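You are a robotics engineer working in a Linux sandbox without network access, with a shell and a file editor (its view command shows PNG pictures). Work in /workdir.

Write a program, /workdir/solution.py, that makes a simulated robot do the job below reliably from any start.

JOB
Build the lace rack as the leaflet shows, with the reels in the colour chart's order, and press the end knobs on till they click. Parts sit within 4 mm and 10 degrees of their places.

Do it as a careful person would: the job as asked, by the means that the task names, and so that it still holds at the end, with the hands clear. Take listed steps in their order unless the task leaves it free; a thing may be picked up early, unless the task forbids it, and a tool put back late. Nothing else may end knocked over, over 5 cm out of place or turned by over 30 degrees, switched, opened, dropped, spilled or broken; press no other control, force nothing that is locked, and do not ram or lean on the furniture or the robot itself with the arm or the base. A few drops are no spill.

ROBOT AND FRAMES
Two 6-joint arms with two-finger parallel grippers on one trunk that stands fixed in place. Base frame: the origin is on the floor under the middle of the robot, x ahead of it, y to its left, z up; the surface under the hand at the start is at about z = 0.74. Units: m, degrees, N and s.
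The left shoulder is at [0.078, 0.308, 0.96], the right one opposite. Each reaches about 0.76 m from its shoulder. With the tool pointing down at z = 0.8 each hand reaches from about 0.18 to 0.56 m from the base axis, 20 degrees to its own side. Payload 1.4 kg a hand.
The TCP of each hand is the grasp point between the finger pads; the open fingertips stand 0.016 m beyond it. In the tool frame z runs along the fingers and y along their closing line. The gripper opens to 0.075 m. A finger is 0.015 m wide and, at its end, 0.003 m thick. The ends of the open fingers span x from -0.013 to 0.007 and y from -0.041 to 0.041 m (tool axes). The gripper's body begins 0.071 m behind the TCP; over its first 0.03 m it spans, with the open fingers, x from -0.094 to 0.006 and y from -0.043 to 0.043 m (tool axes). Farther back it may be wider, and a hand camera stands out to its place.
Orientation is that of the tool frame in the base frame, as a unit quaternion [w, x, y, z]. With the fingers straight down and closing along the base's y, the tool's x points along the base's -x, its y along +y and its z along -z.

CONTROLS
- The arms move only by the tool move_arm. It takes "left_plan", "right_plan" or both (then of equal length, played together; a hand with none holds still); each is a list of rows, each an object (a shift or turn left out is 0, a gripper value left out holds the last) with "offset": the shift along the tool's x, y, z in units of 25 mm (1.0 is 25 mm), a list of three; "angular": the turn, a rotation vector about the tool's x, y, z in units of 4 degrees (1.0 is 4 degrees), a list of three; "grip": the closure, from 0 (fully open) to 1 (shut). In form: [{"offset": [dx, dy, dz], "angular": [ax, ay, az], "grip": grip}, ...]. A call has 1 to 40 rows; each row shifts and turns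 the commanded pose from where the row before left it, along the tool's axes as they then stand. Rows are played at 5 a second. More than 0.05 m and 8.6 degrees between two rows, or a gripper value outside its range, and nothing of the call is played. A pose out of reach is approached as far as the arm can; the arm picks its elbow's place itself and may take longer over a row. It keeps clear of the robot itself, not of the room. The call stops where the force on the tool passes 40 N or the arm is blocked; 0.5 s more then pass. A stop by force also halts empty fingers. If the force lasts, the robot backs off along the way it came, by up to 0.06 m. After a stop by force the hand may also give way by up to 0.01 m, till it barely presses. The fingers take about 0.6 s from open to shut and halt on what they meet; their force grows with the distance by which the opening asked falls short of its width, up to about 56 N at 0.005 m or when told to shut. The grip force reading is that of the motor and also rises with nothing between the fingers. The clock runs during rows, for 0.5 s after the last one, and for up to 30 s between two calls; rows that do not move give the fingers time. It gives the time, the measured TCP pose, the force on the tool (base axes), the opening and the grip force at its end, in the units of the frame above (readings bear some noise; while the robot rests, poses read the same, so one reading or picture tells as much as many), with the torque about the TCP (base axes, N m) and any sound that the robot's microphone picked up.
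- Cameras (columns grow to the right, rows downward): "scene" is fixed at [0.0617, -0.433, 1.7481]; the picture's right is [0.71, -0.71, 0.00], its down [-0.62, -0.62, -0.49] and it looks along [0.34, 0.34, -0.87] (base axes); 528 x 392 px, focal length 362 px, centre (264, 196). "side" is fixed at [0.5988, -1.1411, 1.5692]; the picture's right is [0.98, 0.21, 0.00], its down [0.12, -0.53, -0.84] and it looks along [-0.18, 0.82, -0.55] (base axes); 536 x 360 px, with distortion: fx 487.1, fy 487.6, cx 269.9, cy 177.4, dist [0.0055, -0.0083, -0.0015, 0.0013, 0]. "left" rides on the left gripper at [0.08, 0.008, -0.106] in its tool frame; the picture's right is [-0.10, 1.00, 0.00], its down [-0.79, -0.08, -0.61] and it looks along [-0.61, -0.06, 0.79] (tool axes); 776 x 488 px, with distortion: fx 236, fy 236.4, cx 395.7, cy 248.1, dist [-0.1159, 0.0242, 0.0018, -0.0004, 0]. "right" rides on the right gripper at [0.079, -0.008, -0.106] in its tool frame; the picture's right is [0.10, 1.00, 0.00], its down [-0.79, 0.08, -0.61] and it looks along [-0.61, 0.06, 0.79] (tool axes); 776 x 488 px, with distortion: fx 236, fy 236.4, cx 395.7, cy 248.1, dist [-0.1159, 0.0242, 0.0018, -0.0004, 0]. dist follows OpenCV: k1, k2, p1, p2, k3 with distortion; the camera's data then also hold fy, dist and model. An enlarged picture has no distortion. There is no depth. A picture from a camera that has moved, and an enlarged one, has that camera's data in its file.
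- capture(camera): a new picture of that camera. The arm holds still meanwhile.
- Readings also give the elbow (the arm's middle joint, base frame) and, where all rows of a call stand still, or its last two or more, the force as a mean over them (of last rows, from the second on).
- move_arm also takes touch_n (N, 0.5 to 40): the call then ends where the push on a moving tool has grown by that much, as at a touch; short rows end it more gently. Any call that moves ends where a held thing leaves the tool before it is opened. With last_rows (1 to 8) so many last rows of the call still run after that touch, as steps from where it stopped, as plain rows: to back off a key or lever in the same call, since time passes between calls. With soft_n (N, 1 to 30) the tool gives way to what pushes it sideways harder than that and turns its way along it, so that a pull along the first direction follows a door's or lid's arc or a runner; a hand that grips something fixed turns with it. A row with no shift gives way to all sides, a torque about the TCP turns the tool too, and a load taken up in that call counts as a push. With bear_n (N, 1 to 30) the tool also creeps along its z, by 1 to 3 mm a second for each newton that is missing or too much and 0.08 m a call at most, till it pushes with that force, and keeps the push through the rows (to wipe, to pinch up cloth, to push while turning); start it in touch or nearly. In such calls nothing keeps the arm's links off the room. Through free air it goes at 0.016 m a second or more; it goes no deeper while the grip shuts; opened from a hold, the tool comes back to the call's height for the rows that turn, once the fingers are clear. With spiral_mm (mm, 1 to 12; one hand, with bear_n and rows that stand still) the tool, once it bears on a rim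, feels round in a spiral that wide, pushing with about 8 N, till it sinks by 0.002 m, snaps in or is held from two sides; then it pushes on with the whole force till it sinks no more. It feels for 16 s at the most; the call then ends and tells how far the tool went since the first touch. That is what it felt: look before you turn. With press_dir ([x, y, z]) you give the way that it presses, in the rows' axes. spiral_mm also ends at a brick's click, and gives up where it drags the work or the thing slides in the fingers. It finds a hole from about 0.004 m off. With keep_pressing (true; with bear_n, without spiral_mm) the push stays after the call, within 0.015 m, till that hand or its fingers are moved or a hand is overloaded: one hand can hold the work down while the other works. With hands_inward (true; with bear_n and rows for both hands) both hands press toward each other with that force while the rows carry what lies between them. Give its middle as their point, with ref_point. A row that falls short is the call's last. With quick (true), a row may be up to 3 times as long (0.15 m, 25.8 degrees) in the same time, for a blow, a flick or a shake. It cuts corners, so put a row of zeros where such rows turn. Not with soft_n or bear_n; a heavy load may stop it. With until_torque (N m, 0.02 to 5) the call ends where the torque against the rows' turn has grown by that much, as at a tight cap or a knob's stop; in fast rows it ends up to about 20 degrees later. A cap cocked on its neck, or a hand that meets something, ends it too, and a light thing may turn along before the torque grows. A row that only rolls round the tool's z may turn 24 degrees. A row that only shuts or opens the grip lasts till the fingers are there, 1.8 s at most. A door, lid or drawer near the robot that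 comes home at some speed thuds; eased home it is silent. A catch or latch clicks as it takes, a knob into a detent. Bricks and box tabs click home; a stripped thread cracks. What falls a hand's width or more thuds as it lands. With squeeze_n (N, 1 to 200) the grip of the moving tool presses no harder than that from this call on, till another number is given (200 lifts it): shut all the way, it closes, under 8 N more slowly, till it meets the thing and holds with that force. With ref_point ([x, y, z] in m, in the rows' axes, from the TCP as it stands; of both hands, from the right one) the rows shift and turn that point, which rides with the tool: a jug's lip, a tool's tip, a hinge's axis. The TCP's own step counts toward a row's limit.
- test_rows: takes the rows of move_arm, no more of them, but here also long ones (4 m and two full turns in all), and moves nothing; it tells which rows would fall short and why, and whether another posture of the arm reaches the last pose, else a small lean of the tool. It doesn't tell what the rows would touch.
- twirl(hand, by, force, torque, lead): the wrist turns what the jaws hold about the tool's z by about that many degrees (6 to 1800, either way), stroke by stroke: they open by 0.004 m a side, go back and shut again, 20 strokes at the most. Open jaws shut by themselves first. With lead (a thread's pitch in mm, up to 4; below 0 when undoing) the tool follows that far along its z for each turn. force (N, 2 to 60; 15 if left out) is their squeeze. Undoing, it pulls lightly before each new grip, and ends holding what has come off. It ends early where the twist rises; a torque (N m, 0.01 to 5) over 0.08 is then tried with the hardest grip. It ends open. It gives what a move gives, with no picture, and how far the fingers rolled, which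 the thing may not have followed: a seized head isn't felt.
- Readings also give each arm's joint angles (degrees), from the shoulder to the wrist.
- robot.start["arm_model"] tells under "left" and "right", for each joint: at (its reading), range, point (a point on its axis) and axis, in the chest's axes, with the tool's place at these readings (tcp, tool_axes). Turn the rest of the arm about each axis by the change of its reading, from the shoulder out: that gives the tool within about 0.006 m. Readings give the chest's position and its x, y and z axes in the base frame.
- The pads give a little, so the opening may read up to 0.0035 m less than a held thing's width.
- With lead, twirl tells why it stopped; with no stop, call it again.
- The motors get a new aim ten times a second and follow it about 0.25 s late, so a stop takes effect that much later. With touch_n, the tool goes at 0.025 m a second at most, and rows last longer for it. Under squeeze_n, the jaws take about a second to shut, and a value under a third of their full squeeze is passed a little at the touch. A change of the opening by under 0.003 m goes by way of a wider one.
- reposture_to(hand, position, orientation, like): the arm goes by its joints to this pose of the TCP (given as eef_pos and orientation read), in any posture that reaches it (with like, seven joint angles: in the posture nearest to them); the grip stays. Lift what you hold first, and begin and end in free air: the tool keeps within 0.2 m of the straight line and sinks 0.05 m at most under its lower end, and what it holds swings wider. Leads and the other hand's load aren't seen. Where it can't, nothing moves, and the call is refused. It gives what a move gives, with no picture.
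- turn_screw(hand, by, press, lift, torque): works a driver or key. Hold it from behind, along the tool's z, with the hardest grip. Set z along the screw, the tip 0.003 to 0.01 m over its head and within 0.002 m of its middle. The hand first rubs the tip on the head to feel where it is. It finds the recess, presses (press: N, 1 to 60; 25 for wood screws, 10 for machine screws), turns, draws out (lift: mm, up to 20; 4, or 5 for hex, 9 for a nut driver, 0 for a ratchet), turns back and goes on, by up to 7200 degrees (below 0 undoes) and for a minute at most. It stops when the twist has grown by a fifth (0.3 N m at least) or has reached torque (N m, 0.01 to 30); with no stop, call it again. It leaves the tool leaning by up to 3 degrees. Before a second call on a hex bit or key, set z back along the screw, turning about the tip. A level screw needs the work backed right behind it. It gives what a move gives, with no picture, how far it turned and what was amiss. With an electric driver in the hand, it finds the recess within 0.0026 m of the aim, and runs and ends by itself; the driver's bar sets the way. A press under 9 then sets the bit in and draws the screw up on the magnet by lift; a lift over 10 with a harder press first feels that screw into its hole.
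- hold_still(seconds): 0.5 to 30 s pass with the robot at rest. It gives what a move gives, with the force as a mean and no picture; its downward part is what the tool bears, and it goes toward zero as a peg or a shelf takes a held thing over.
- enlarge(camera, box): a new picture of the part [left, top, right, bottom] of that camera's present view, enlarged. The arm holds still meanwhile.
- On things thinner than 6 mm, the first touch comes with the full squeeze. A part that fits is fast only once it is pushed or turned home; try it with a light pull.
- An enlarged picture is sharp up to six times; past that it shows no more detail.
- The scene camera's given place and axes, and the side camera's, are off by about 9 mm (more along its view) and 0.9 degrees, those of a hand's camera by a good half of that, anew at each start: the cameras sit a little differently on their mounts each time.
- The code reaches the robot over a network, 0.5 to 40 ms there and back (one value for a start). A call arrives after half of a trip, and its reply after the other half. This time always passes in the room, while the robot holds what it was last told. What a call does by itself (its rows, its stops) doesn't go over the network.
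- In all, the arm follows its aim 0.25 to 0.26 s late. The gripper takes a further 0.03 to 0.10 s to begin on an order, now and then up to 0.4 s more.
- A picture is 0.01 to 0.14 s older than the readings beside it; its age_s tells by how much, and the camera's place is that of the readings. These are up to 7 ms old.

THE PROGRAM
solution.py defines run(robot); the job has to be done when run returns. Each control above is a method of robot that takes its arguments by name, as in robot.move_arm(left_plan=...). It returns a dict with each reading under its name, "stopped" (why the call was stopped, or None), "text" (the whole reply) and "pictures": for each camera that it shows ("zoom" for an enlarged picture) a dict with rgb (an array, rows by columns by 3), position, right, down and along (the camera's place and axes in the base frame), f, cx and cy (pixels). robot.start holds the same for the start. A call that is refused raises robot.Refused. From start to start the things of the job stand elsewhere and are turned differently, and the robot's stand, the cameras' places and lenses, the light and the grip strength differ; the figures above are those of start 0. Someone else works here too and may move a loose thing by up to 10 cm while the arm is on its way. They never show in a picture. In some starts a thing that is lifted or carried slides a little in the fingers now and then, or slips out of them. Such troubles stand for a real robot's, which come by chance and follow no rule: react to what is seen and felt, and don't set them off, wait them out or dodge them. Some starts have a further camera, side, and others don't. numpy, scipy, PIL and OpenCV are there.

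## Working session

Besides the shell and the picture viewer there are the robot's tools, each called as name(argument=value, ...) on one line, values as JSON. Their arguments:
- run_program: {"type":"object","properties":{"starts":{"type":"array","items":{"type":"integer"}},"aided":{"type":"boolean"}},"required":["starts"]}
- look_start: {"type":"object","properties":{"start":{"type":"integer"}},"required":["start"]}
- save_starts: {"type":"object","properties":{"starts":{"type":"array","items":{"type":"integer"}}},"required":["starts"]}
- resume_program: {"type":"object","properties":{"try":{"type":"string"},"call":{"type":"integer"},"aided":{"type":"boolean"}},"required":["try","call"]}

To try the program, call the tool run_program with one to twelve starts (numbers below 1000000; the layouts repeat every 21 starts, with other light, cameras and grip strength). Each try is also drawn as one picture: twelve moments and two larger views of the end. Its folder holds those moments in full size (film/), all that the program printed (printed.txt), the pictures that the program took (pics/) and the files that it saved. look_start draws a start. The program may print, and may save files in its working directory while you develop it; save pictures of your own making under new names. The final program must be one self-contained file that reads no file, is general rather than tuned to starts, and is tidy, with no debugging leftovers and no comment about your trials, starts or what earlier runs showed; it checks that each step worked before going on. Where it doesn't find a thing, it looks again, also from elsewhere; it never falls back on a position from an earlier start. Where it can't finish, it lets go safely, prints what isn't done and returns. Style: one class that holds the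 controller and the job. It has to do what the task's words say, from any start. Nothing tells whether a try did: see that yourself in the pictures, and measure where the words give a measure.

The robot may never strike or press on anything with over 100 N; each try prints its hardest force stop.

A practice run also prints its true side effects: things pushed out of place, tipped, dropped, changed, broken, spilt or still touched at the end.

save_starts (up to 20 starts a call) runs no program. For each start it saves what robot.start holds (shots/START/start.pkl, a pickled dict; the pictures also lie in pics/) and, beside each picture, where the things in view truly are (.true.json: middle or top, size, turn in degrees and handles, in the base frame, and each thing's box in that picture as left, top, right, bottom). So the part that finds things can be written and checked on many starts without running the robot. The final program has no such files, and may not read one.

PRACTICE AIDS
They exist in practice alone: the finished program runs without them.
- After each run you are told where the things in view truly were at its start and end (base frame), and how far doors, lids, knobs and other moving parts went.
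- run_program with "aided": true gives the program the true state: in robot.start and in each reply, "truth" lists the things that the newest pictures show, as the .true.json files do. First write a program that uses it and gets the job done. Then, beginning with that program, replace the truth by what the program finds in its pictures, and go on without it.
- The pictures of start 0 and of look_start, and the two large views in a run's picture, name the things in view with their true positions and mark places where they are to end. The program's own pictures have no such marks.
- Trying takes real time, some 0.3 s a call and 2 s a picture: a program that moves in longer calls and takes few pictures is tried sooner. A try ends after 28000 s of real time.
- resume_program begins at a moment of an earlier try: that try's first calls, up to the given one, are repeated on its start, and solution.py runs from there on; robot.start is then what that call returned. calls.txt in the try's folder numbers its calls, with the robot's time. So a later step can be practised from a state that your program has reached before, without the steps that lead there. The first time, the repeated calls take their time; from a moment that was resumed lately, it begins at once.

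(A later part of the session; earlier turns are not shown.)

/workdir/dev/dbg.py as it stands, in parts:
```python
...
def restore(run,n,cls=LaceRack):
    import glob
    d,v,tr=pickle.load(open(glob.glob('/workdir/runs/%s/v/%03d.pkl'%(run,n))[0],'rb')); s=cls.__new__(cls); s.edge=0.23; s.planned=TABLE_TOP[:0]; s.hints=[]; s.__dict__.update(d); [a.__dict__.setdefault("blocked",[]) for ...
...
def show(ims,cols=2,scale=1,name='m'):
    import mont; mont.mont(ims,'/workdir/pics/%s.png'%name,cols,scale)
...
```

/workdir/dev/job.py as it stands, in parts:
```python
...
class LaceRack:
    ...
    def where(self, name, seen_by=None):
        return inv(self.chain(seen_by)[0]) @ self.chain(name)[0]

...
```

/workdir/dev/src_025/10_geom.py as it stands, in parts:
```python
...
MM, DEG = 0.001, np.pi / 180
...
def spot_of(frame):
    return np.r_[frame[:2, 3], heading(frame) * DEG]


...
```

```bash
cd /workdir; sed -n 285,350p dev/src/50_job.py; cat dev/src/40_find.py
```

```text
    # ------------------------------------------------------------ the steps

    def place_base(self):
        """Brings the base to where both hands can work on it."""
        for _ in range(15):
            if 'base' not in self.known:
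                self.search('base')
            way = plan_slide(spot_of(self.where('base')), self.outline(['upright', *CRADLES, *RODS, *REELS]),
                             self.outline(KNOBS), self.edge)
            self.note('WAY', len(way), way[0] * [1000, 1000, 1 / DEG], way[-1] * [1000, 1000, 1 / DEG])
            blocking = next((knob for knob in KNOBS if self.is_in_the_way(knob, way)), None)
            if blocking:
                self.move_knob(blocking, self.where(blocking)[:2, 3], way)
            elif len(way) > 1:
                self.drag_base(way)
            else:
                return
        raise Trouble('the base does not get to its place')

    def seat_upright(self):
        """Sets the low end's corner into the slot, draws it against the slot's end and lowers the rest."""
        def at(along, height, lean):
            return pose((SLOT, along * MM, WALL + height * MM)) @ spin(X, lean)

        home, both = pose((SLOT, 0, PLATE)), ['base', 'upright']
        self.place_base()
        self.park('right')
        self.pick('left', 'upright')
        self.watch('right', apply(self.where('base'), home[:3, 3] + 20 * MM * Z), 70, 45, 0.36)
        if not self.look('right', ['base']):
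            self.lose('base')
        self.bring('left', 'base', at(5, 30, 3))
        for _ in range(4):
            self.check_hold('left')
            for height in (16, 9.5):
                for hand in ('right', 'left'):
                    self.look(hand, both)
                self.line_up('left', 'base', at(5, height, 3), -0.1125 * Y, X, 0.8 * MM if height < 10 else 4 * MM)
            for step in (at(5, -2, 3), at(-6, -2, 3), at(-6, -9, -0.5), at(-2, -24, 0)):
                self.lead_to('left', 'base', step, 5 * MM, 0)
            self.loosen('upright', spread(2, 3), self.where('left'))
            if self.look('right', both) == both and self.miss('upright', 'base', home)[2] < 5 * MM:
                break
            self.note('MISSED SLOT', gap(home, self.where('upright', 'base')))
            self.lead_to('left', 'base', at(5, 22, 3))
        else:
            raise Trouble('the upright does not go into the slot')
        self.lead_to('left', 'base', home, push=-15 * Z)
        self.line('left', self.where('left'), push=0)
        self.let_go('left', 'base', spread(1, 1))
        self.put('upright', 'base', home, spread(0.4, 0.3))
        self.line('left', pose(80 * MM * Z) @ self.where('left'))
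        self.confirm('upright', both)
        self.true('upright')

    def rock_upright(self):
        """Notes that the upright may lean otherwise in its slot than before."""
        self.loosen('upright', spread((0.3, 0.2, 0.1), (0.1, 1, 0.1)))

    def hang_rod(self, level, depth, sag=0):
        """Notes that a rod lies this deep in its hole, where it has some play."""
        hole = pose(HOLES[level])
        self.put(RODS[level], 'upright', hole @ spin(Y, sag) @ pose((depth - BOARD_HALF - ROD_HALF) * X),
                 spread((2.5, 0.3, 0.4), (0.1, 1.5, 1.5)), self.where('upright') @ hole)


    # ------------------------------------------------------------ finding

    def sweep(self, hand, aside=0):
        """Pictures of the hand's side of the table. The first time, the fingers show how the camera sits."""
        arm, side, views, fingers = self.arms[hand], SIDE[hand], [], []
        self.grip(hand, OPEN)
        window = self.window(hand, apply(self.where(hand), finger_shape(OPEN).edges[:, :3]), 25)
        for x, y, yaw, tilt in ((0.29, 0.4, 5, 10), (0.43, 0.34, 65, 5), (0.3, 0.06, -10, 10), (0.41, 0.17, -65, 5)):
            self.travel(hand, downward((x, (y + 0.1 * aside) * side, 1.01), (yaw - 25 * aside) * side, tilt))
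            views.append(self.picture(hand))
            if arm.table is None:
                fingers.append(self.picture(hand, window))
        if arm.table is None:
            fingers[-1].rgb = np.max([view.rgb for view in fingers], 0)
            self.measure(fingers[-1], hand)
            points = lattice(np.arange(250, 560, 10), np.arange(-500, 600, 10), [TABLE / MM])
            seen = np.vstack([self.tints_at(view, points) for view in views])
            arm.table = np.median(seen[seen[:, 2] > np.percentile(seen[:, 2], 60)], 0)
        self.park(hand)
        return views

    def watch(self, hand, point, yaw, tilt, away):
        """Points a hand's camera at a point from this far away, leaning more if the arm is too short."""
        camera = self.arms[hand].mount[:3, 3] + away * spin(Y, -18)[:3, 2]
        tools = [downward(point, yaw, tilt + more) @ pose(-camera) for more in (0, 6, 12, 18)]
        points, solids = self.skin(hand), np.vstack([self.obstacles([self.arms[hand].held]), self.hand_solids(OTHER[hand])])
        self.travel(hand, max(tools, key=lambda tool: min(self.ease(hand, tool, points, solids - [0, 0, 0, 10 * MM]), 1)))

    def look_round(self, place):
        """Pictures of a place on the table from three sides."""
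        hand, views = 'left' if place[1] > 0 else 'right', []
        self.grip(hand, OPEN)
        for turn in (-50, 0, 50):
            yaw = np.arctan2(place[1] - 0.3 * SIDE[hand], place[0] - 0.06) / DEG + turn
            self.watch(hand, (place[0], place[1], TABLE), yaw, np.interp(place[0], (0.2, 0.32), (-25, 5)), 0.36)
            views.append(self.picture(hand))
        self.park(hand)
        return views

    def camera_of(self, view):
        return self.tool_at(view.hand, view.joints) @ self.where((view.hand, 'camera'), view.hand)

    def tints_at(self, view, points):
        pixels = np.rint(project(view, apply(inv(self.camera_of(view)), points))).astype(int)
        return tints(view.rgb[pixels[:, 1], pixels[:, 0]][pixels[:, 0] > 0])

    @contextmanager
    def back_at(self, view):
        """Takes the estimate of an arm back to the moment of a picture."""
        arm = self.arms[view.hand]
        joints, width, arm.width = arm.joints, arm.width, view.width
        self.take_joints(view.hand, view.joints)
        yield
        self.take_joints(view.hand, joints)
        arm.width = width

    def prepare(self, view, blanked):
        """Gives a picture its colours, and blanks the fingers and these parts."""
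        view.camera, view.tints = self.camera_of(view), tints(view.rgb) - self.arms[view.hand].table
        fingers = finger_shape(view.width).skin
        fingers = fingers[fingers[:, 0] < 10 * MM]
        bodies = [apply(self.where(view.hand, (view.hand, 'camera')), half) for half in
                  (fingers[fingers[:, 1] > 0], fingers[fingers[:, 1] < 0], fingers[fingers[:, 2] < -0.05])]
        bodies += [apply(inv(view.camera) @ self.where(name), SHAPES[name].edges[:, :3]) for name in blanked]
        free = np.ones(view.rgb.shape[:2], np.uint8)
        for body in bodies:
            pixels = project(view, body)
            if (pixels[:, 0] > 0).sum() > 2:
                cv2.fillConvexPoly(free, cv2.convexHull(pixels[pixels[:, 0] > 0].astype(np.int32)), 0)
        view.free = free > 0

    def try_spot(self, name, frame, first, views, keep=False):
        """How well a part's edges fit two pictures near this pose. Only with keep are the fits taken."""
        saved = self.state.copy(), self.cover.copy(), dict(self.parent), dict(self.local), set(self.known)
        level, supports = pose(frame[:3, 3]), []
        self.put(name, None, frame, spread((7, 7, 3 if name in REELS + RODS else 0.5), (0.2, 0.2, 5)), level)
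        for view in sorted(views, key=lambda view: (view is not first, norm(view.camera[:3, 3] - frame[:3, 3]))):
            with self.back_at(view):
                fit = self.match(view, name)
                if view is first:
                    self.loosen(name, spread((40, 40, 0), (0, 0, 8)), level)
                if fit and fit.count > len(SHAPES[name].edges) / 8:
                    supports.append(fit.support)
                    if fit.support > 0.45:
                        self.accept(fit)
            if len(supports) == 2:
                break
        fitted = self.where(name)
        if not keep:
            self.state, self.cover, self.parent, self.local, self.known = saved
        return np.mean((supports + [0.45, 0.45])[:2]), fitted

    def head_shows_at_tip(self, name, frame, views):
        """Where the broad brass of a head shows, if at the wrong end of a rod or the rod tray at this pose."""
        best = 0.42, None
        for x in np.arange(-90, 91, 5):
            for middle in CRADLES.get(name, [0]):
                points = apply(frame, middle + lattice(x + np.arange(-7, 8, 2), np.arange(-12, 13, 2), [0]))
                seen = np.vstack([self.tints_at(view, points) - self.arms[view.hand].table for view in views])
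                share = np.sum(seen[:, 1] < (TINTS['brass'][1] + TINTS['oak'][1]) / 2) / max(len(seen), len(points))
                best = max(best, (share, x * MM if x > 20 else None), key=lambda each: each[0])
        return best[1]

    def take_spot(self, name, frame, first, views):
        """Notes that a part lies near this pose, or end for end where the pictures show that."""
        frame = self.try_spot(name, frame, first, views, True)[1]
        head = name in RODS + ['rod tray'] and self.head_shows_at_tip(name, frame, views)
        if head:
            pivot = apply(frame, np.mean(CRADLES.get(name, [0]), 0) + (head - ROD_HALF + HEAD / 2) / 2 * X)
            self.try_spot(name, pose(pivot) @ spin(Z, 180) @ pose(-pivot) @ frame, first, views, True)

    def find(self, names, views, ways=1):
        """Searches pictures for parts of one kind, in so many ways of lying. Tells whether all were found.

        Places that look only a little like such a part are kept as hints.
        """
        name, missing, seen, ranked = names[0], list(names), [], []
        enough = 1.85 if name in KNOBS else 1.55
        self.known, self.hints = self.known - set(names), []
        beneath = {'deck', 'base', *CRADLES} if name in REELS + RODS else {'deck'}
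        for view in views:
            self.prepare(view, self.known - beneath)
            for way, rest in enumerate(rests(name)[:ways]):
                seen += [(score - 0.2 * way * (name in KNOBS), on_table(spot) @ rest, view)
                         for score, spot in likely_spots(name, rest, view, 2 + 2 * len(names), self.rng) if score > 0.2]
        for score, frame, view in sorted(seen, key=lambda each: -each[0])[:12 * len(names)]:
            support, fitted = self.try_spot(name, frame, view, views)
            ranked.append((score + 2 * support, fitted, frame, view))
        for merit, fitted, frame, view in sorted(ranked, key=lambda each: -each[0]):
            self.note('  candidate', name, merit, spot_of(fitted) * [1000, 1000, 1 / DEG])
            points = apply(fitted, SHAPES[name].skin) + 4 * MM * Z
            far = min(norm(fitted[:2, 3] - (0.06, 0.3 * side)) for side in (1, -1)) > 0.64
            if far or np.percentile(distance(points, self.solids(beneath)), 20) < 3 * MM:
                continue
            if missing and merit > enough:
                self.take_spot(missing.pop(0), frame, view, views)
            elif merit > enough - 0.4:
                self.hints.append(fitted[:3, 3])
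        return not missing

    def colour_of(self, frame, views):
        """The colour of the lace on a reel at this pose, from the two nearest pictures that show it."""
        seen = []
        for view in sorted(views, key=lambda view: norm(self.camera_of(view)[:3, 3] - frame[:3, 3])):
            eye = apply(inv(frame), self.camera_of(view)[:3, 3])
            lace = hoops((-2.5, 0, 2.5), 27.6, 36)
            points = apply(frame, lace[(unit(eye - lace) * lace * (Y + Z)).sum(1) > 0.4 * 27.6 * MM])
            points = points[points[:, 2] > frame[2, 3] + 10 * MM]
            fingers = moved(finger_shape(view.width).solids, self.tool_at(view.hand, view.joints)) - [0, 0, 0, 4 * MM]
            points = points[~hidden(points, self.camera_of(view)[:3, 3], fingers)]
            seen.append(self.tints_at(view, points) - self.arms[view.hand].table)
        seen = [some for some in seen if len(some) > 8][:2]
        return np.median(np.vstack(seen), 0) if seen else None

    def unlikeness(self, frame, views):
        """How unlike each of the chart's colours a reel at this pose is; all the same where it does not show."""
        colour = self.colour_of(frame, views)
        if colour is None:
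            return np.zeros(len(REELS))
        return norm((colour - [TINTS[reel] for reel in REELS]) * [1, 1, 0.4], axis=1)

    def check_colour(self, view, reel):
        """Makes sure that the reel in a close picture has the colour that is wanted, and else notes which it is."""
        unlike = self.unlikeness(self.where(reel), [view])
        other = REELS[np.argmin(unlike)]
        if unlike[REELS.index(reel)] > unlike.min() + 0.1:
            self.note('WRONG COLOUR', unlike * 100)
            if self.parent[other] in RODS:
                self.lose(reel)
            places = [(self.parent[each], self.where(each, self.parent[each])) for each in (other, reel)]
            for each, place in zip((reel, other), places):
                self.put(each, *place, spread((2, 1, 1), (0.1, 1, 2)))
            raise Trouble('the reel that seemed %s is %s' % (reel, other))

    def fill_trays(self, views):
        """Tells the reels in their tray apart, and notes the rods in theirs."""
        unlike = np.array([self.unlikeness(self.where('reel tray') @ pose(cradle), views) for cradle in CRADLES['reel tray']])
        for slot, reel in zip(*linear_sum_assignment(unlike)):
            self.put(REELS[reel], 'reel tray', pose(CRADLES['reel tray'][slot]), spread((2, 1, 1), (0.1, 1, 2)))
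            self.note('  reel', REELS[reel], unlike[slot, reel], np.sort(unlike[slot])[:2] * 100)
        for rod, cradle in zip(RODS, CRADLES['rod tray']):
            self.put(rod, 'rod tray', pose(cradle), spread((2, 1.5, 1), (0.1, 0.5, 1.5)))

    def find_edge(self, views):
        """The x at which the table begins in front of the robot."""
        xs, shares = np.arange(160, 340, 5), []
        for x in xs:
            line = lattice([x], np.arange(-300, 400, 10), [TABLE / MM])
            seen = np.vstack([self.tints_at(view, line) - self.arms[view.hand].table for view in views])
            shares.append(np.mean((norm(seen[:, :2], axis=1) < 0.05) & (np.abs(seen[:, 2]) < 0.35)))
        return xs[np.argmax(np.array(shares) >= 0.85 * max(shares))] * MM

    def survey(self):
        """Finds the large parts, the robot's own deck, the trays and those knobs that can be seen."""
        for hand in SIDE:
            self.park(hand)
        views = {hand: self.sweep(hand) for hand in SIDE}
        if not self.find(['base'], views['left'][2:]):
            self.search('base')
        for view in views['right'][::-1] + views['left'][:2]:
            with self.back_at(view):
                self.measure(view, 'base', 0.6)
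        for view in views['left'][3], views['right'][3], views['left'][2], views['right'][2]:
            with self.back_at(view):
                fit = self.match(view, 'deck')
                if fit and fit.support > 0.5 and fit.surprise < 3:
                    self.accept(fit)
        self.note('deck', apply(self.where('deck'), np.array([0.161, 0, 0.858])) / MM)
        self.edge = self.find_edge(views['left'] + views['right'])
        self.note('edge', self.edge)
        for name, hand in (('upright', 'left'), ('reel tray', 'right'), ('rod tray', 'left')):
            if not self.find([name], views[hand]):
                views[hand] = self.search(name)
        self.fill_trays(views['left'] + views['right'])
        self.find(KNOBS, views['left'] + views['right'][2:])
        for knob in KNOBS:
            with suppress(Trouble):
                if knob not in self.known:
                    self.search(knob)

    def search(self, name):
        """Seeks a part round its last place, then over the whole table. Returns the pictures that show it."""
        self.clear_hands()
        seen = []
        if name in self.parent:
            views = self.look_round(self.where(name)[:3, 3])
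            tray = self.parent[name]
            if tray in CRADLES and self.follow_tray(tray, views):
                self.known.add(name)
                return views
            if self.find([name], views, 2):
                return views
        for aside in (0, 1):
            for hand in sorted(SIDE, reverse='reel' in name or name in REELS):
                views = self.sweep(hand, aside)
                if self.find([name], views, 2):
                    return views
                for hint in self.hints[:6]:
                    if all(norm(hint - place) > 0.04 for place in seen):
                        seen.append(hint)
                        views = self.look_round(hint)
                        if self.find([name], views, 2):
                            return views
        raise Trouble('the %s is nowhere to be seen' % name)

    def follow_tray(self, tray, views):
        """Finds a tray again, and tells whether it has been moved with what lies in it."""
        before, known = self.where(tray), set(self.known)
        self.known -= {name for name in known if self.parent[name] == tray}
        found = self.find([tray], views)
        self.known = known
        if found and tray == 'reel tray' and self.where(tray)[:3, 0] @ before[:3, 0] < 0:
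            self.put(tray, None, self.where(tray) @ spin(Z, 180), spread((4, 4, 0.5), (0.2, 0.2, 2)))
        return found and norm(gap(before, self.where(tray)) * [1, 1, 1, 0, 0, 0.1]) > 12 * MM

    def check_lie(self, view, name, others):
        """Makes sure, from a close picture, that a part does not lie in one of these other poses."""
        view.camera = self.camera_of(view)
        tried = [self.try_spot(name, frame, view, [view]) for frame in [self.where(name), *others]]
        support, fitted = max(tried, key=lambda each: each[0])
        self.note('  lies', tried[0][0], support)
        if support > max(tried[0][0], 0.52):
            self.put(name, None, fitted, spread((3, 3, 1), (0.2, 0.2, 2)), pose(fitted[:3, 3]))
            raise Trouble('the %s lies otherwise than it seemed' % name)
```

```bash
cd /workdir/runs; grep -v "head pan" 025_start206/trace.txt | grep -n -E "TROUBLE|RESYNC|STEP the (first|second|third) knob" ; echo; grep -v "head pan" 025_start200/trace.txt | grep -n -E "TROUBLE|RESYNC|STEP the upright"
```

```text
1070:  757 527 STEP the first knob
1130:  855 588 STEP the second knob
1142:  890 603 RESYNC left [-67283.3  55358.4  73951.3   2945.8   -128.9   3422.1] [ 301.2 1465.2  437.7  -95.7   34.9   16.6]
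1143:  890 603 TROUBLE the arm stopped: stopped in row 1 (left hand): the force on the tool passed its limit at 40 N (the readings are from after the stop); the commanded pose is now the measured one
1146:  898 605 STEP the second knob
1217:  951 642 STEP the third knob
1376: 1067 694 TROUBLE the third knob is not where it was
1379: 1073 696 STEP the third knob

319:   40  30 STEP the upright
342:  142  64 RESYNC left [-32892.4  57012.7  67356.1   3409.4    -41.9   -963.7] [ 1493.5 -4138.4 -5018.2  -740.2   -93.2  -375.7]
343:  142  64 TROUBLE the arm stopped: stopped in row 4 (left hand): the arm was blocked; the commanded pose is now the measured one
344:  149  67 STEP the upright
```

```bash
cd /workdir/runs; grep -v "head pan" 025_start206/trace.txt | sed -n '1122,1175p' | cut -c1-220; echo; grep -v "head pan" 025_start200/trace.txt | sed -n '319,360p' | cut -c1-260; sed -n '595,607p' 025_start206/calls.txt | cut -c1-300
```

```text
  847 583 pushed 114 [ 0.2 -0.3 -0.5 -0.2 -0.1 -0. ] [1.4, 1.0, -0.4]
  850 586    pic 199 left z1.0 upright n 71 sup 0.66 sur 1.4 fat 0.04 [-1.4  1.   0.1  0.   1.   0.2]
  850 586    pic 199 left z1.0 low rod n 31 sup 0.60 sur 0.2 fat 0.12 [-0.3 -0.1 -0.1 -0.   0.3 -0.1]
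  850 586 home [-0.6 -0.1 -0.1 -0.   0.2 -0.1]
  855 588    pic 200 right z1.9 upright n 31 sup 0.80 sur 0.9 fat -0.01 [ 0.1 -1.3 -0.3 -0.2  0.1 -0.1]
  855 588    pic 200 right z1.9 first knob n 77 sup 0.66 sur 1.2 fat -0.12 [ 0.   2.2 -1.2 -0.  -0.7 -0.5]
  855 588    pic 200 right z1.9 green n 86 sup 0.78 sur 1.6 fat -0.03 [ 2.3  0.6 -2.   0.   2.2  0.4]
  855 588 knob at [ 99.2 -76.   64.5] [65.6 -0.1 -0. ]
  855 588 STEP the second knob
  866 590 PICK second knob left 1.4149
  871 593    pic 201 left z4.7 second knob n 88 sup 0.67 sur 1.3 fat 0.11 [ 0.1 -2.7 -0.8 -0.1  0.  -0.1]
  873 595    pic 202 left z4.9 second knob n 88 sup 0.66 sur 1.1 fat 0.13 [ 0.2 -1.4 -0.3 -0.1  0.   0.1]
  874 596 at grasp second knob [ 1.1 -0.3 -0.2 -0.1 -0.1 -0.2]
  878 599    pic 203 left z4.9 second knob n 58 sup 0.57 sur 0.8 fat 0.06 [-0.3  0.1 -0.  -0.  -1.6 -0.1]
  878 599    pic 203 left z4.9 second knob n 58 sup 0.57 sur 0.5 fat -0.00 [-0.9  0.1 -0.4 -0.1 -1.8 -0.3]
  878 599 knob to [275. -90.] 1.3151
  887 601    pic 204 left z1.5 base n 25 sup 0.76 sur 0.6 fat 0.02 [ 0.2 -0.2  0.1 -0.  -0.  -0.2]
  887 601    pic 204 left z1.5 second knob n 58 sup 0.57 sur 0.6 fat -0.06 [-0.  -0.1 -0.1  0.   0.1  0.1]
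  887 601    pic 204 left z1.5 second knob n 58 sup 0.54 sur 0.4 fat -0.03 [ 0.3 -0.2 -0.1  0.1  0.   0.4]
  890 603   >> ['stops so far: 1, the hardest at 40 N', 'stopped in row 1 (left hand): the force on the tool passed its limit at 40 N (the readings are from after the stop); the commanded pose is now the measured one']
  890 603 RESYNC left [-67283.3  55358.4  73951.3   2945.8   -128.9   3422.1] [ 301.2 1465.2  437.7  -95.7   34.9   16.6]
  890 603 TROUBLE the arm stopped: stopped in row 1 (left hand): the force on the tool passed its limit at 40 N (the readings are from after the stop); the commanded pose is now the measured one
  892 604   >> ['stops so far: 1, the hardest at 40 N']
  898 605   >> ['stops so far: 1, the hardest at 40 N']
  898 605 STEP the second knob
  898 605 PICK second knob right 1.8365
  900 606   >> ['stops so far: 1, the hardest at 40 N']
  904 607   >> ['stops so far: 1, the hardest at 40 N']
  904 608    pic 205 right z4.9 second knob n 56 sup 0.91 sur 0.8 fat -0.10 [ 1.  -0.   0.9  0.   0.7 -0.4]
  906 609   >> ['stops so far: 1, the hardest at 40 N']
  906 610    pic 206 right z4.9 second knob n 56 sup 0.88 sur 0.7 fat -0.14 [ 1.  -0.2 -0.1  0.   0.4 -0.3]
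  907 611   >> ['stops so far: 1, the hardest at 40 N']
  907 611 at grasp second knob [ 0.1 -1.1  0.2 -0.1  0.1 -0.3]
  908 612   >> ['stops so far: 1, the hardest at 40 N']
  910 613   >> ['stops so far: 1, the hardest at 40 N']
  910 614    pic 207 right z4.9 second knob n 50 sup 0.80 sur 0.4 fat -0.05 [ 0.7 -0.   0.1  0.  -0.1 -0.5]
  910 614    pic 207 right z4.9 second knob n 48 sup 0.80 sur 0.3 fat 0.01 [ 1.4  0.   0.1  0.  -0.2 -0.5]
  916 615   >> ['stops so far: 1, the hardest at 40 N']
  918 616   >> ['stops so far: 1, the hardest at 40 N']
  922 617   >> ['stops so far: 1, the hardest at 40 N']
  924 618   >> ['stops so far: 1, the hardest at 40 N']
  924 619    pic 208 left z1.7 upright n 91 sup 0.63 sur 0.6 fat -0.14 [ 0.7 -0.4  0.4 -0.   0.2 -0.1]
  924 619    pic 208 left z1.7 middle rod n 32 sup 0.66 sur 2.0 fat 0.07 [ 0.9  0.3  0.2 -0.1  0.3 -0.2]
  925 620   >> ['stops so far: 1, the hardest at 40 N']
  926 621   >> ['stops so far: 1, the hardest at 40 N']
  926 621 head [-0.5  0.1 -1.  -0.2 -0.  -0.1]
  927 622   >> ['stops so far: 1, the hardest at 40 N']
  928 623   >> ['stops so far: 1, the hardest at 40 N']
  928 624    pic 209 right z4.9 second knob n 50 sup 0.71 sur 0.6 fat 0.04 [-0.4  0.1 -0.1 -0.   0.  -0.2]
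  928 624    pic 209 right z4.9 second knob n 52 sup 0.73 sur 0.4 fat -0.04 [-1.1  0.  -0.1 -0.  -0.1 -0.6]
  928 625    pic 210 left z1.5 upright n 76 sup 0.72 sur 1.5 fat -0.07 [-1.4  0.5  0.9  0.  -0.2  0.1]
  928 625    pic 210 left z1.5 middle rod n 19 sup 0.54 sur 0.4 fat 0.10 [ 0.1  0.  -0.2 -0.   0.4  0.1]
  928 625    pic 210 left z1.5 middle rod n 20 sup 0.56 sur 0.5 fat 0.04 [-0.   0.  -0.7 -0.   1.2  0. ]
  928 625    pic 210 left z1.5 second knob n 60 sup 0.60 sur 1.6 fat 0.02 [-0.1 -0.7  2.   0.  -0.7  0.5]

   40  30 STEP the upright
   40  30 WAY 20 [400.8  69.8 109.9] [ 410.   10. -105.]
   40  30 DRAG right 13 20
   76  33    pic 17 right z1.6 base n 68 sup 0.91 sur 1.5 fat 0.18 [ 2.5 -1.   2.1 -0.1 -0.5 -0. ]
   78  35    pic 18 right z1.0 base n 87 sup 0.91 sur 0.8 fat 0.14 [ 0.6 -0.4 -0.2  0.2 -0.  -0.1]
   79  36 at grasp base [-1.  -0.1 -0.1 -0.   0.1  0. ]
   84  38   dragged [-1.3  0.9 33.9] [-0.3 -3.9  5. ] 6.5909 [-0.   0.   3.3 -0.2 -1.6 -0. ] [-12.0, -11.5, -8.4] 0.0530 [43067.2 48149.9 85112.9  1378.7   156.5   296.2]
   87  39   dragged [-0.3 -3.9 33.8] [-0.1 -1.8  5.9] 7.3172 [ 0.   0.   3.5 -0.  -1.3 -0. ] [-9.9, -7.8, -11.3] 0.0532 [42179.7 50603.6 80212.6  1540.2  -194.4  -517.2]
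   90  40   dragged [-0.1 -1.8 34.7] [0.2 0.4 5.1] 7.9229 [ 0.  -0.   4.8  0.3 -1.2  0. ] [0.3, 1.6, -16.9] 0.0533 [41672.6 54139.7 72693.8  1894.7  -548.  -1366.3]
   93  41   dragged [ 0.2  0.4 33.9] [ 2.  -0.3  3.7] 8.3736 [ 0.   0.   5.4 -0.  -1.  -0. ] [-1.9, -3.8, -7.5] 0.0535 [41988.3 58170.1 64368.   2309.6  -857.2 -2213.4]
   96  42   dragged [ 2.  -0.3 32.5] [0.6 1.6 4.3] 8.8928 [-0.   0.   6.4  0.  -1.1  0. ] [-15.7, -13.8, -9.8] 0.0535 [42193.5 63951.2 52396.9  2929.1 -1102.4 -3048.4]
   99  43   dragged [ 0.6  1.6 33.1] [-0.3  1.6  4.3] 9.4217 [ 0.   0.   7.8  0.  -0.8  0. ] [-2.4, -3.7, -9.9] 0.0536 [43016.8 72301.2 35068.   3746.8 -1264.3 -3903.3]
  100  44   eased [42987.  69591.7 40764.5  3540.  -1238.9 -3846. ] [ 420.   648.7 -215.2  -50.7    3.6  -78.5]
  107  48    pic 19 right z2.3 base n 96 sup 0.82 sur 2.0 fat -0.00 [-1.4 -3.4  1.8 -0.5 -0.2 -3.5]
  107  48 WAY 9 [ 399.6   68.5 -164.2] [ 410.   10. -105.]
  107  48 DRAG left 9 9
  121  52    pic 20 left z1.0 base n 78 sup 0.93 sur 2.0 fat 0.11 [ 4.   0.3  1.7  0.4 -0.2 -0.3]
  122  54    pic 21 left z1.0 base n 59 sup 0.88 sur 0.8 fat 0.07 [ 0.2  0.2  0.3  0.3 -0.1 -0. ]
  127  58 at grasp base [-1.3 -0.2 -0.6  0.1 -0.3  0.2]
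  131  60   dragged [ 2.4 -8.2 28.2] [ 4.9 -7.6  9.3] 7.3755 [ 0.  -0.   1.8 -0.9 -0.9 -0. ] [-3.2, 4.5, -6.8] 0.0528 [-32952.8  56198.3  69268.    3335.1    -29.6   1787.6]
  134  61   dragged [  4.9 -17.6  38.1] [ 7.2 -6.7  7.2] 8.5925 [ 0.   0.   2.8 -1.2 -0.9 -0. ] [5.4, -0.3, -15.3] 0.0532 [-32150.9  55698.8  70076.6   3330.6    -34.4    910. ]
  137  62   dragged [  7.2 -26.7  36. ] [10.9 -3.8  5.1] 9.5484 [-0.   0.   4.1 -1.8 -1.3 -0. ] [2.1, 4.0, -8.9] 0.0532 [-32709.7  55734.5  69918.    3367.3      0.8    -44.2]
  140  63   dragged [ 20.9 -23.8  33.9] [12.9 -2.7  4.9] 10.8334 [ 0.   0.   4.5 -2.1 -1.3 -0. ] [-10.0, 10.4, -10.1] 0.0532 [-32971.8  56881.1  67685.4   3435.5     17.4   -925.2]
  142  64 RESYNC left [-32892.4  57012.7  67356.1   3409.4    -41.9   -963.7] [ 1493.5 -4138.4 -5018.2  -740.2   -93.2  -375.7]
  142  64 TROUBLE the arm stopped: stopped in row 4 (left hand): the arm was blocked; the commanded pose is now the measured one
  149  67 STEP the upright
  149  67 WAY 1 [ 403.    13.5 -106.8] [ 403.    13.5 -106.8]
  149  67 later first knob 1.3294
  149  67 later second knob -1.3953
  149  67 PICK second knob left 0.9882
  168  70    pic 22 left z4.4 second knob n 86 sup 0.69 sur 0.9 fat 0.16 [-0.4 -1.3 -0.8  0.3  0.4 -0.1]
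  169  72    pic 23 left z4.8 second knob n 56 sup 0.72 sur 0.5 fat 0.19 [-0.3 -0.5  0.7 -0.  -0.  -0. ]
  174  77 at grasp second knob [ 1.1  1.9  0.7 -0.5  0.2 -0.3]
  178  80    pic 24 left z4.9 second knob n 61 sup 0.78 sur 0.6 fat 0.22 [-0.9  0.2  0.4 -0.  -0.6 -0. ]
  178  80    pic 24 left z4.9 second knob n 61 sup 0.78 sur 0.5 fat 0.14 [-1.8  0.1  0.3 -0.  -0.7 -0. ]
  178  80 knob to [260. 135.] 0.6639
  197  82    pic 25 left z1.0 base n 66 sup 0.84 sur 1.1 fat 0.07 [-0.3  1.4 -1.3 -0.4 -0.4 -0.5]
  197  82    pic 25 left z1.0 second knob n 60 sup 0.60 sur 0.8 fat -0.09 [-0.4 -0.1  0.1 -0.   0.2 -0.3]
  197  82    pic 25 left z1.0 second knob n 60 sup 0.65 sur 0.5 fat -0.21 [-1.  -0.3 -0.  -0.1  1.4 -1.1]
  202  86    pic 26 left z4.9 second knob n 86 sup 0.77 sur 0.8 fat 0.04 [-0.3 -0.7 -3.2 -0.  -0.  -0. ]
  206  87 WAY 1 [ 405.7   13.8 -107.3] [ 405.7   13.8 -107.3]
  206  87 later first knob 1.3295
595 872.6 s enlarge
596 874.4 s move_arm
597 875.8 s move_arm
598 877.5 s move_arm
599 877.6 s enlarge
600 886.8 s move_arm
601 886.8 s enlarge
602 889.3 s move_arm
603 890.2 s move_arm
604 891.7 s move_arm
605 898.5 s move_arm
606 899.7 s move_arm
607 904.0 s move_arm
```

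```bash
cd /workdir/runs; for s in 193 194 191 196; do echo $s; grep -E "lean|rocked" 025_start$s/trace.txt | cut -c1-200; done
```

```text
193
 1011 682 lean 2.7375
 1016 685   rocked 2.7375 [-0.4  1.4  1.8] [2.0, -1.4, 3.4]
 1017 686   rocked 2.7375 [0.7 0.5 1.1] [0.8, 0.7, 9.2]
 1019 687   rocked -3 [-9.   1.4  0.7] [3.0, -5.2, 7.2]
 1021 688   rocked -3 [-3.1  0.7  0.4] [-4.3, 2.9, 5.5]
 1022 689   rocked -3 [-2.7  1.3  1.5] [-3.1, 1.8, 0.9]
 1025 692 lean 2.6059
 1031 695   rocked 2.6059 [-1.5  2.1  1.7] [1.2, -1.8, 4.3]
 1032 696   rocked 2.6059 [-0.9  0.9  0.7] [2.0, -1.3, 9.9]
 1034 697   rocked -3 [-5.9  2.2  0.6] [5.1, -5.2, 7.0]
 1035 698   rocked -3 [-0.1  1.   0.6] [-3.0, 1.7, 5.6]
 1036 699   rocked -3 [0.3 1.5 1.6] [-1.3, 0.4, 0.1]
 1040 702 lean 2.5794
 1046 705   rocked 2.5794 [0.3 0.8 1.7] [-0.1, 0.0, 2.5]
 1046 706   rocked 2.5794 [0.7 0.2 0.8] [-1.7, 1.2, 6.2]
 1049 707   rocked -3 [-6.6  1.7  0.5] [3.4, -4.7, 8.5]
 1050 708   rocked -3 [-1.1  0.7  0.4] [1.6, 0.1, 6.4]
 1051 709   rocked -3 [0.2 1.1 1.4] [-1.5, 0.0, 0.9]
 1055 712 lean 2.5871
194
 1002 685 lean 2.3008
 1008 688   rocked 2.3008 [-1.1  2.7  2.4] [2.1, -1.7, 4.5]
 1009 689   rocked 2.3008 [0.8 1.6 1.7] [5.1, -2.5, 7.5]
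 1011 690   rocked -3 [-9.5  1.   1. ] [2.7, -3.5, 6.5]
 1012 691   rocked -3 [-4.   0.7  0.5] [-4.0, 3.0, 4.9]
 1013 692   rocked -3 [-3.7  1.7  2.7] [-3.0, 0.7, 0.6]
 1017 695 lean 2.3621
 1022 698   rocked 2.3621 [-1.4  1.   2. ] [0.4, -1.7, 2.7]
 1023 699   rocked 2.3621 [ 1.  -0.2  0.5] [3.8, -1.9, 11.5]
 1025 700   rocked -3 [-7.   0.5  0.5] [3.0, -5.8, 9.2]
 1027 701   rocked -3 [-0.6 -0.2  0. ] [-5.1, 2.7, 6.5]
 1028 702   rocked -3 [0.4 0.5 1.6] [-7.5, 2.7, -0.6]
 1031 705 lean 2.3245
 1037 708   rocked 2.3245 [-0.2  0.9  2.4] [1.7, -0.9, 2.5]
 1038 709   rocked 2.3245 [ 1.1 -0.4  0.7] [-4.1, 2.7, 5.7]
 1040 710   rocked -3 [-6.4  0.3  0.7] [5.5, -4.7, 7.8]
 1042 711   rocked -3 [ 0.6 -0.1  0.5] [-2.8, 0.7, 5.9]
 1042 712   rocked -3 [3.  0.6 2.2] [-0.9, 0.4, 1.3]
 1046 715 lean 2.4305
191
  951 675 lean 2.4990
  957 678   rocked 2.4990 [-1.6  0.1  3.5] [1.6, -3.3, 0.9]
  958 679   rocked 2.4990 [ 0.3 -1.3  0.8] [1.6, -1.1, 9.3]
  961 680   rocked -3 [-9.  -1.1  0.9] [6.3, -8.0, 9.4]
  962 681   rocked -3 [-0.4 -1.5 -0.1] [-4.5, 2.5, 4.5]
  963 682   rocked -3 [ 0.4 -1.3  2. ] [-4.6, 3.1, -3.8]
  967 685 lean 0.2143
196
  986 674 lean 2.3957
  992 677   rocked 2.3957 [0.7 2.9 3.2] [7.7, -4.1, 3.9]
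  993 678   rocked 2.3957 [-0.3  1.7  0.5] [-1.9, 0.4, 5.0]
  996 679   rocked -3 [-6.   2.  -0.5] [-1.7, -3.0, 5.1]
  997 680   rocked -3 [ 3.8  1.6 -0.7] [-1.9, 1.5, 6.5]
  998 681   rocked -3 [6.2 2.  2.3] [-4.1, 1.9, -0.2]
 1002 684 lean 0.3121
```

```bash
cd /workdir/runs/025_start206; ls; ls pics | wc -l; ls pics | sed -n '400,420p'; cat printed.txt | head -30; cat /workdir/dev/dbg.py | head -80
```

```text
calls.txt
film
film.png
pics
printed.txt
solution.py
trace.txt
v
518
617_right.png
618_zoom.json
618_zoom.png
620_zoom.json
620_zoom.png
635_left.json
635_left.png
637_zoom.json
637_zoom.png
642_zoom.json
642_zoom.png
644_zoom.json
644_zoom.png
648_zoom.json
648_zoom.png
651_zoom.json
651_zoom.png
658_zoom.json
658_zoom.png
660_zoom.json
660_zoom.png
the second knob: the arm stopped: stopped in row 1 (left hand): the force on the tool passed its limit at 40 N (the readings are from after the stop); the commanded pose is now the measured one
the third knob: the third knob is not where it was
The lace rack is built.
"""dev wrapper: logs every picture with the filter's state, prints to trace.txt"""
import pickle, copy, time, os, traceback
from job import *
np.set_printoptions(suppress=True, precision=1, linewidth=170)
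def mmdeg(v): return np.r_[v[:3]/MM, v[3:]/DEG]
class Spy:
    def __init__(s, r): s.r=r; s.start=r.start; s.Refused=r.Refused; s.last=r.start; s.truth=r.start.get('truth'); s.t=0; s.n=0
    def __getattr__(s, k):
        f=getattr(s.r,k)
        def g(**a):
            out=f(**a); s.n+=1; s.last=out; s.t=out.get('t',s.t)
            if out.get('truth'): s.truth=out['truth']
            if k not in('capture','enlarge'):
                ex=[l for l in out['text'].split('\n') if not l.startswith(('left_','right_','chest','t:','truth')) and 'joints allow' not in l]
                if ex: s.owner.say('  >>',ex)
            return out
        return g
class Dbg(LaceRack):
    def __init__(s, robot):
        spy=Spy(robot); spy.owner=s; s.log=open('trace.txt','a'); s.npic=0; os.makedirs('v',exist_ok=True); super().__init__(spy)
    def say(s,*a): print('%5.0f %3d'%(s.robot.t,s.robot.n),*a,file=s.log,flush=True)
    def snap(s): return copy.deepcopy({k:v for k,v in s.__dict__.items() if k not in('robot','log')})
    def picture(s,hand,*a,**k):
        v=super().picture(hand,*a,**k); s.npic+=1; v.n=s.npic; d=s.snap()
        for arm in d['arms'].values(): arm.lens.rgb=np.zeros((488,776,0),np.uint8); arm.lens.blurred={}
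        pickle.dump((d,v,s.robot.truth),open('v/%03d.pkl'%s.npic,'wb')); return v
    def match(s,view,name):
        T=s.where(name,(view.hand,'camera')); f=super().match(view,name)
        if f: s.say('   pic',getattr(view,'n',0),view.hand,'z%.1f'%(view.fx/236),name,'n',f.count,'sup %.2f sur %.1f'%(f.support,f.surprise),"fat %.2f"%f.debug[4],mmdeg(gap(T,f.pose)))
        else: s.say('   pic',getattr(view,'n',0),view.hand,name,'not in view')
        return f
    def true(s,name):
        key={'base':'base','upright':'upright'}.get(name,'rod' if name in RODS else 'reel' if name in REELS else 'knob')
        T=s.where(name); c=apply(T,np.array({'base':[0,0,.017],'upright':[0,0,.084]}.get(name,[0,0,0.])))
        ts=sorted([t for t in s.robot.truth or [] if key in t['name']],key=lambda t:norm(t['centre']-c))
        if ts: s.say('   truth',name,(np.array(ts[0]['centre'])/MM),'yaw',ts[0]['yaw'],'tilt',ts[0].get('tilt'),'| belief-truth',(c-ts[0]['centre'])/MM,'yaw %.1f'%heading(T))
        return ts[0] if ts else None
def restore(run,n,cls=LaceRack):
    import glob
    d,v,tr=pickle.load(open(glob.glob('/workdir/runs/%s/v/%03d.pkl'%(run,n))[0],'rb')); s=cls.__new__(cls); s.edge=0.23; s.planned=TABLE_TOP[:0]; s.hints=[]; s.__dict__.update(d); [a.__dict__.setdefault("blocked",[]) for a in s.arms.values()]; return s,v,tr
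def overlay(v,fits):
    im=v.rgb.copy()
    for f in fits:
        if f:
            for p,g in zip(*f.debug[:2]): cv2.circle(im,(int(p[0]*8),int(p[1]*8)),9,(0,255,0) if g>0.3 else (255,0,0),-1,cv2.LINE_AA,3)
    return im
def show(ims,cols=2,scale=1,name='m'):
    import mont; mont.mont(ims,'/workdir/pics/%s.png'%name,cols,scale)
import json, glob
def truth_of(start):
    th={}
    for f in glob.glob(f'/workdir/shots/{start%21}/**/*.true.json',recursive=True):
        d=json.load(open(f)); d=d if isinstance(d,list) else d.get('things',d)
        for t in d: th[(t['name'],tuple(np.round(t['centre'],2)))]=t
    g=lambda n:[t for (k,_),t in th.items() if n in k]; out={}
    for n in('base','upright'): t=g(n)[0]; out[n]=pose([*t['centre'][:2],TABLE])@spin(Z,t['yaw'])
    for n,t in zip(RODS,sorted(g('rod'),key=lambda t:t['centre'][0])): out[n]=pose(t['centre'])@spin(Z,(t['yaw']+90)%180-180)
    C=np.array([t['centre'] for t in g('reel')]); D=C[:,None]-C; m=(np.abs(norm(D,axis=2)-0.055)<0.004)&(D[...,1]>0); a=unit(D[m].mean(0)); u=np.cross(a,Z)
    A_,U=C@a,C@u; grid=[['black','yellow','teal','green'],['blue','brown','purple','pink'],['grey','red','white','orange']]
    i=np.round((U-U.min())/0.09); j=np.round((A_.max()-A_)/0.055); o=(C-i[:,None]*0.09*u+j[:,None]*0.055*a).mean(0)
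    for i in range(3):
        for j in range(4): out[grid[i][j]]=pose(o+i*0.09*u-j*0.055*a)@spin(Z,np.arctan2(a[1],a[0])/DEG)
    return out
class Off(Dbg):
    def say(s,*a):
        if s.verbose: print(*a)
    verbose=True
    def goto(s,run,n):
        d,v,_=restore(run,n)
        for h in SIDE: s.take_joints(h,d.arms[h].joints); s.arms[h].width=d.arms[h].width
        return v
def _note(s,*w): s.say(*[mmdeg(x) if isinstance(x,np.ndarray) and x.shape==(6,) else ('%.4f'%x if isinstance(x,float) else x) for x in w])
Dbg.note=_note
def _save(s,tag):
    d=s.snap(); pickle.dump((d,s.robot.n),open('ck_%s.pkl'%tag,'wb')); s.say('CHECKPOINT',tag,'call',s.robot.n); print('ck',tag,s.robot.n)
Dbg.save=_save
def load(robot,run,tag,cls=None):
    cls=cls or Dbg; s=cls.__new__(cls); d,n=pickle.load(open('/workdir/runs/%s/ck_%s.pkl'%(run,tag),'rb')); s.__dict__.update(d)
    s.robot=Spy(robot); s.robot.owner=s; s.robot.n=n; s.log=open('trace.txt','a'); os.makedirs('v',exist_ok=True); return s
def cheat_survey(s,start):
```

```bash
cd /workdir/runs/025_start206; ls pics | grep -E "^(59|60)"; cd /workdir/dev; cat > /tmp/a.py <<'E'
from dbg import *
import cv2
ims=[]
for n in (203,204,205):
    s,v,_=restore('025_start206',n); ims.append(v.rgb)
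    print(n, s.arms['left'].joints/DEG, s.where('left')[:3,3]/MM, s.where('left')[:3,2], s.where('second knob')[:3,3]/MM, spot_of(s.where('base'))*[1000,1000,1/DEG], s.where('deck')[:3,3]/MM, s.edge)
show(ims,2)
E
PYTHONPATH=.:$PYTHONPATH python3 /tmp/a.py; grep -n "deck" src/10_geom.py; sed -n '/def room(/,/^def /p' src/10_geom.py
```

```text
594_zoom.json
594_zoom.png
598_zoom.json
598_zoom.png
600_zoom.json
600_zoom.png
605_zoom.json
605_zoom.png
203 [-15.6  17.8 126.9  35.7  -1.3 -47.8] [302.  204.9 807. ] [ 0.  0. -1.] [303.3 205.7 795.5] [ 400.9    8.9 -108.5] [1.1 0.5 0.2] 0.2
204 [-67.3  50.5  72.   57.8  -2.8  59.6] [274.7 -88.2 808.5] [ 0.  0. -1.] [274.1 -89.1 797.2] [ 400.9    8.9 -108.5] [1.  0.5 0.2] 0.2
205 [ 25.1  -7.9 100.5  76.2   0.3  24.5] [ 269.2  419.6 1027.8] [ 0.2  0.1 -1. ] [273.9 -91.5 755. ] [ 400.8    9.  -108.5] [1.1 0.5 0.2] 0.2
326:def deck_shape():
362:SHAPES = {'deck': deck_shape(), 'base': base_shape(), 'upright': upright_shape(), **dict.fromkeys(RODS, rod_shape()),
518:    """A part's pose lifted by so much; next to the robot's deck it is also drawn out from under that."""
def room(hand, tool, points, solids):
    """How far an arm, and these points that ride with its tool, stay from the solids."""
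    return min(distance(apply(tool, points), solids).min(), distance(limbs(hand, tool), solids).min() - BALL)


def hidden(points, eye, solids):
```

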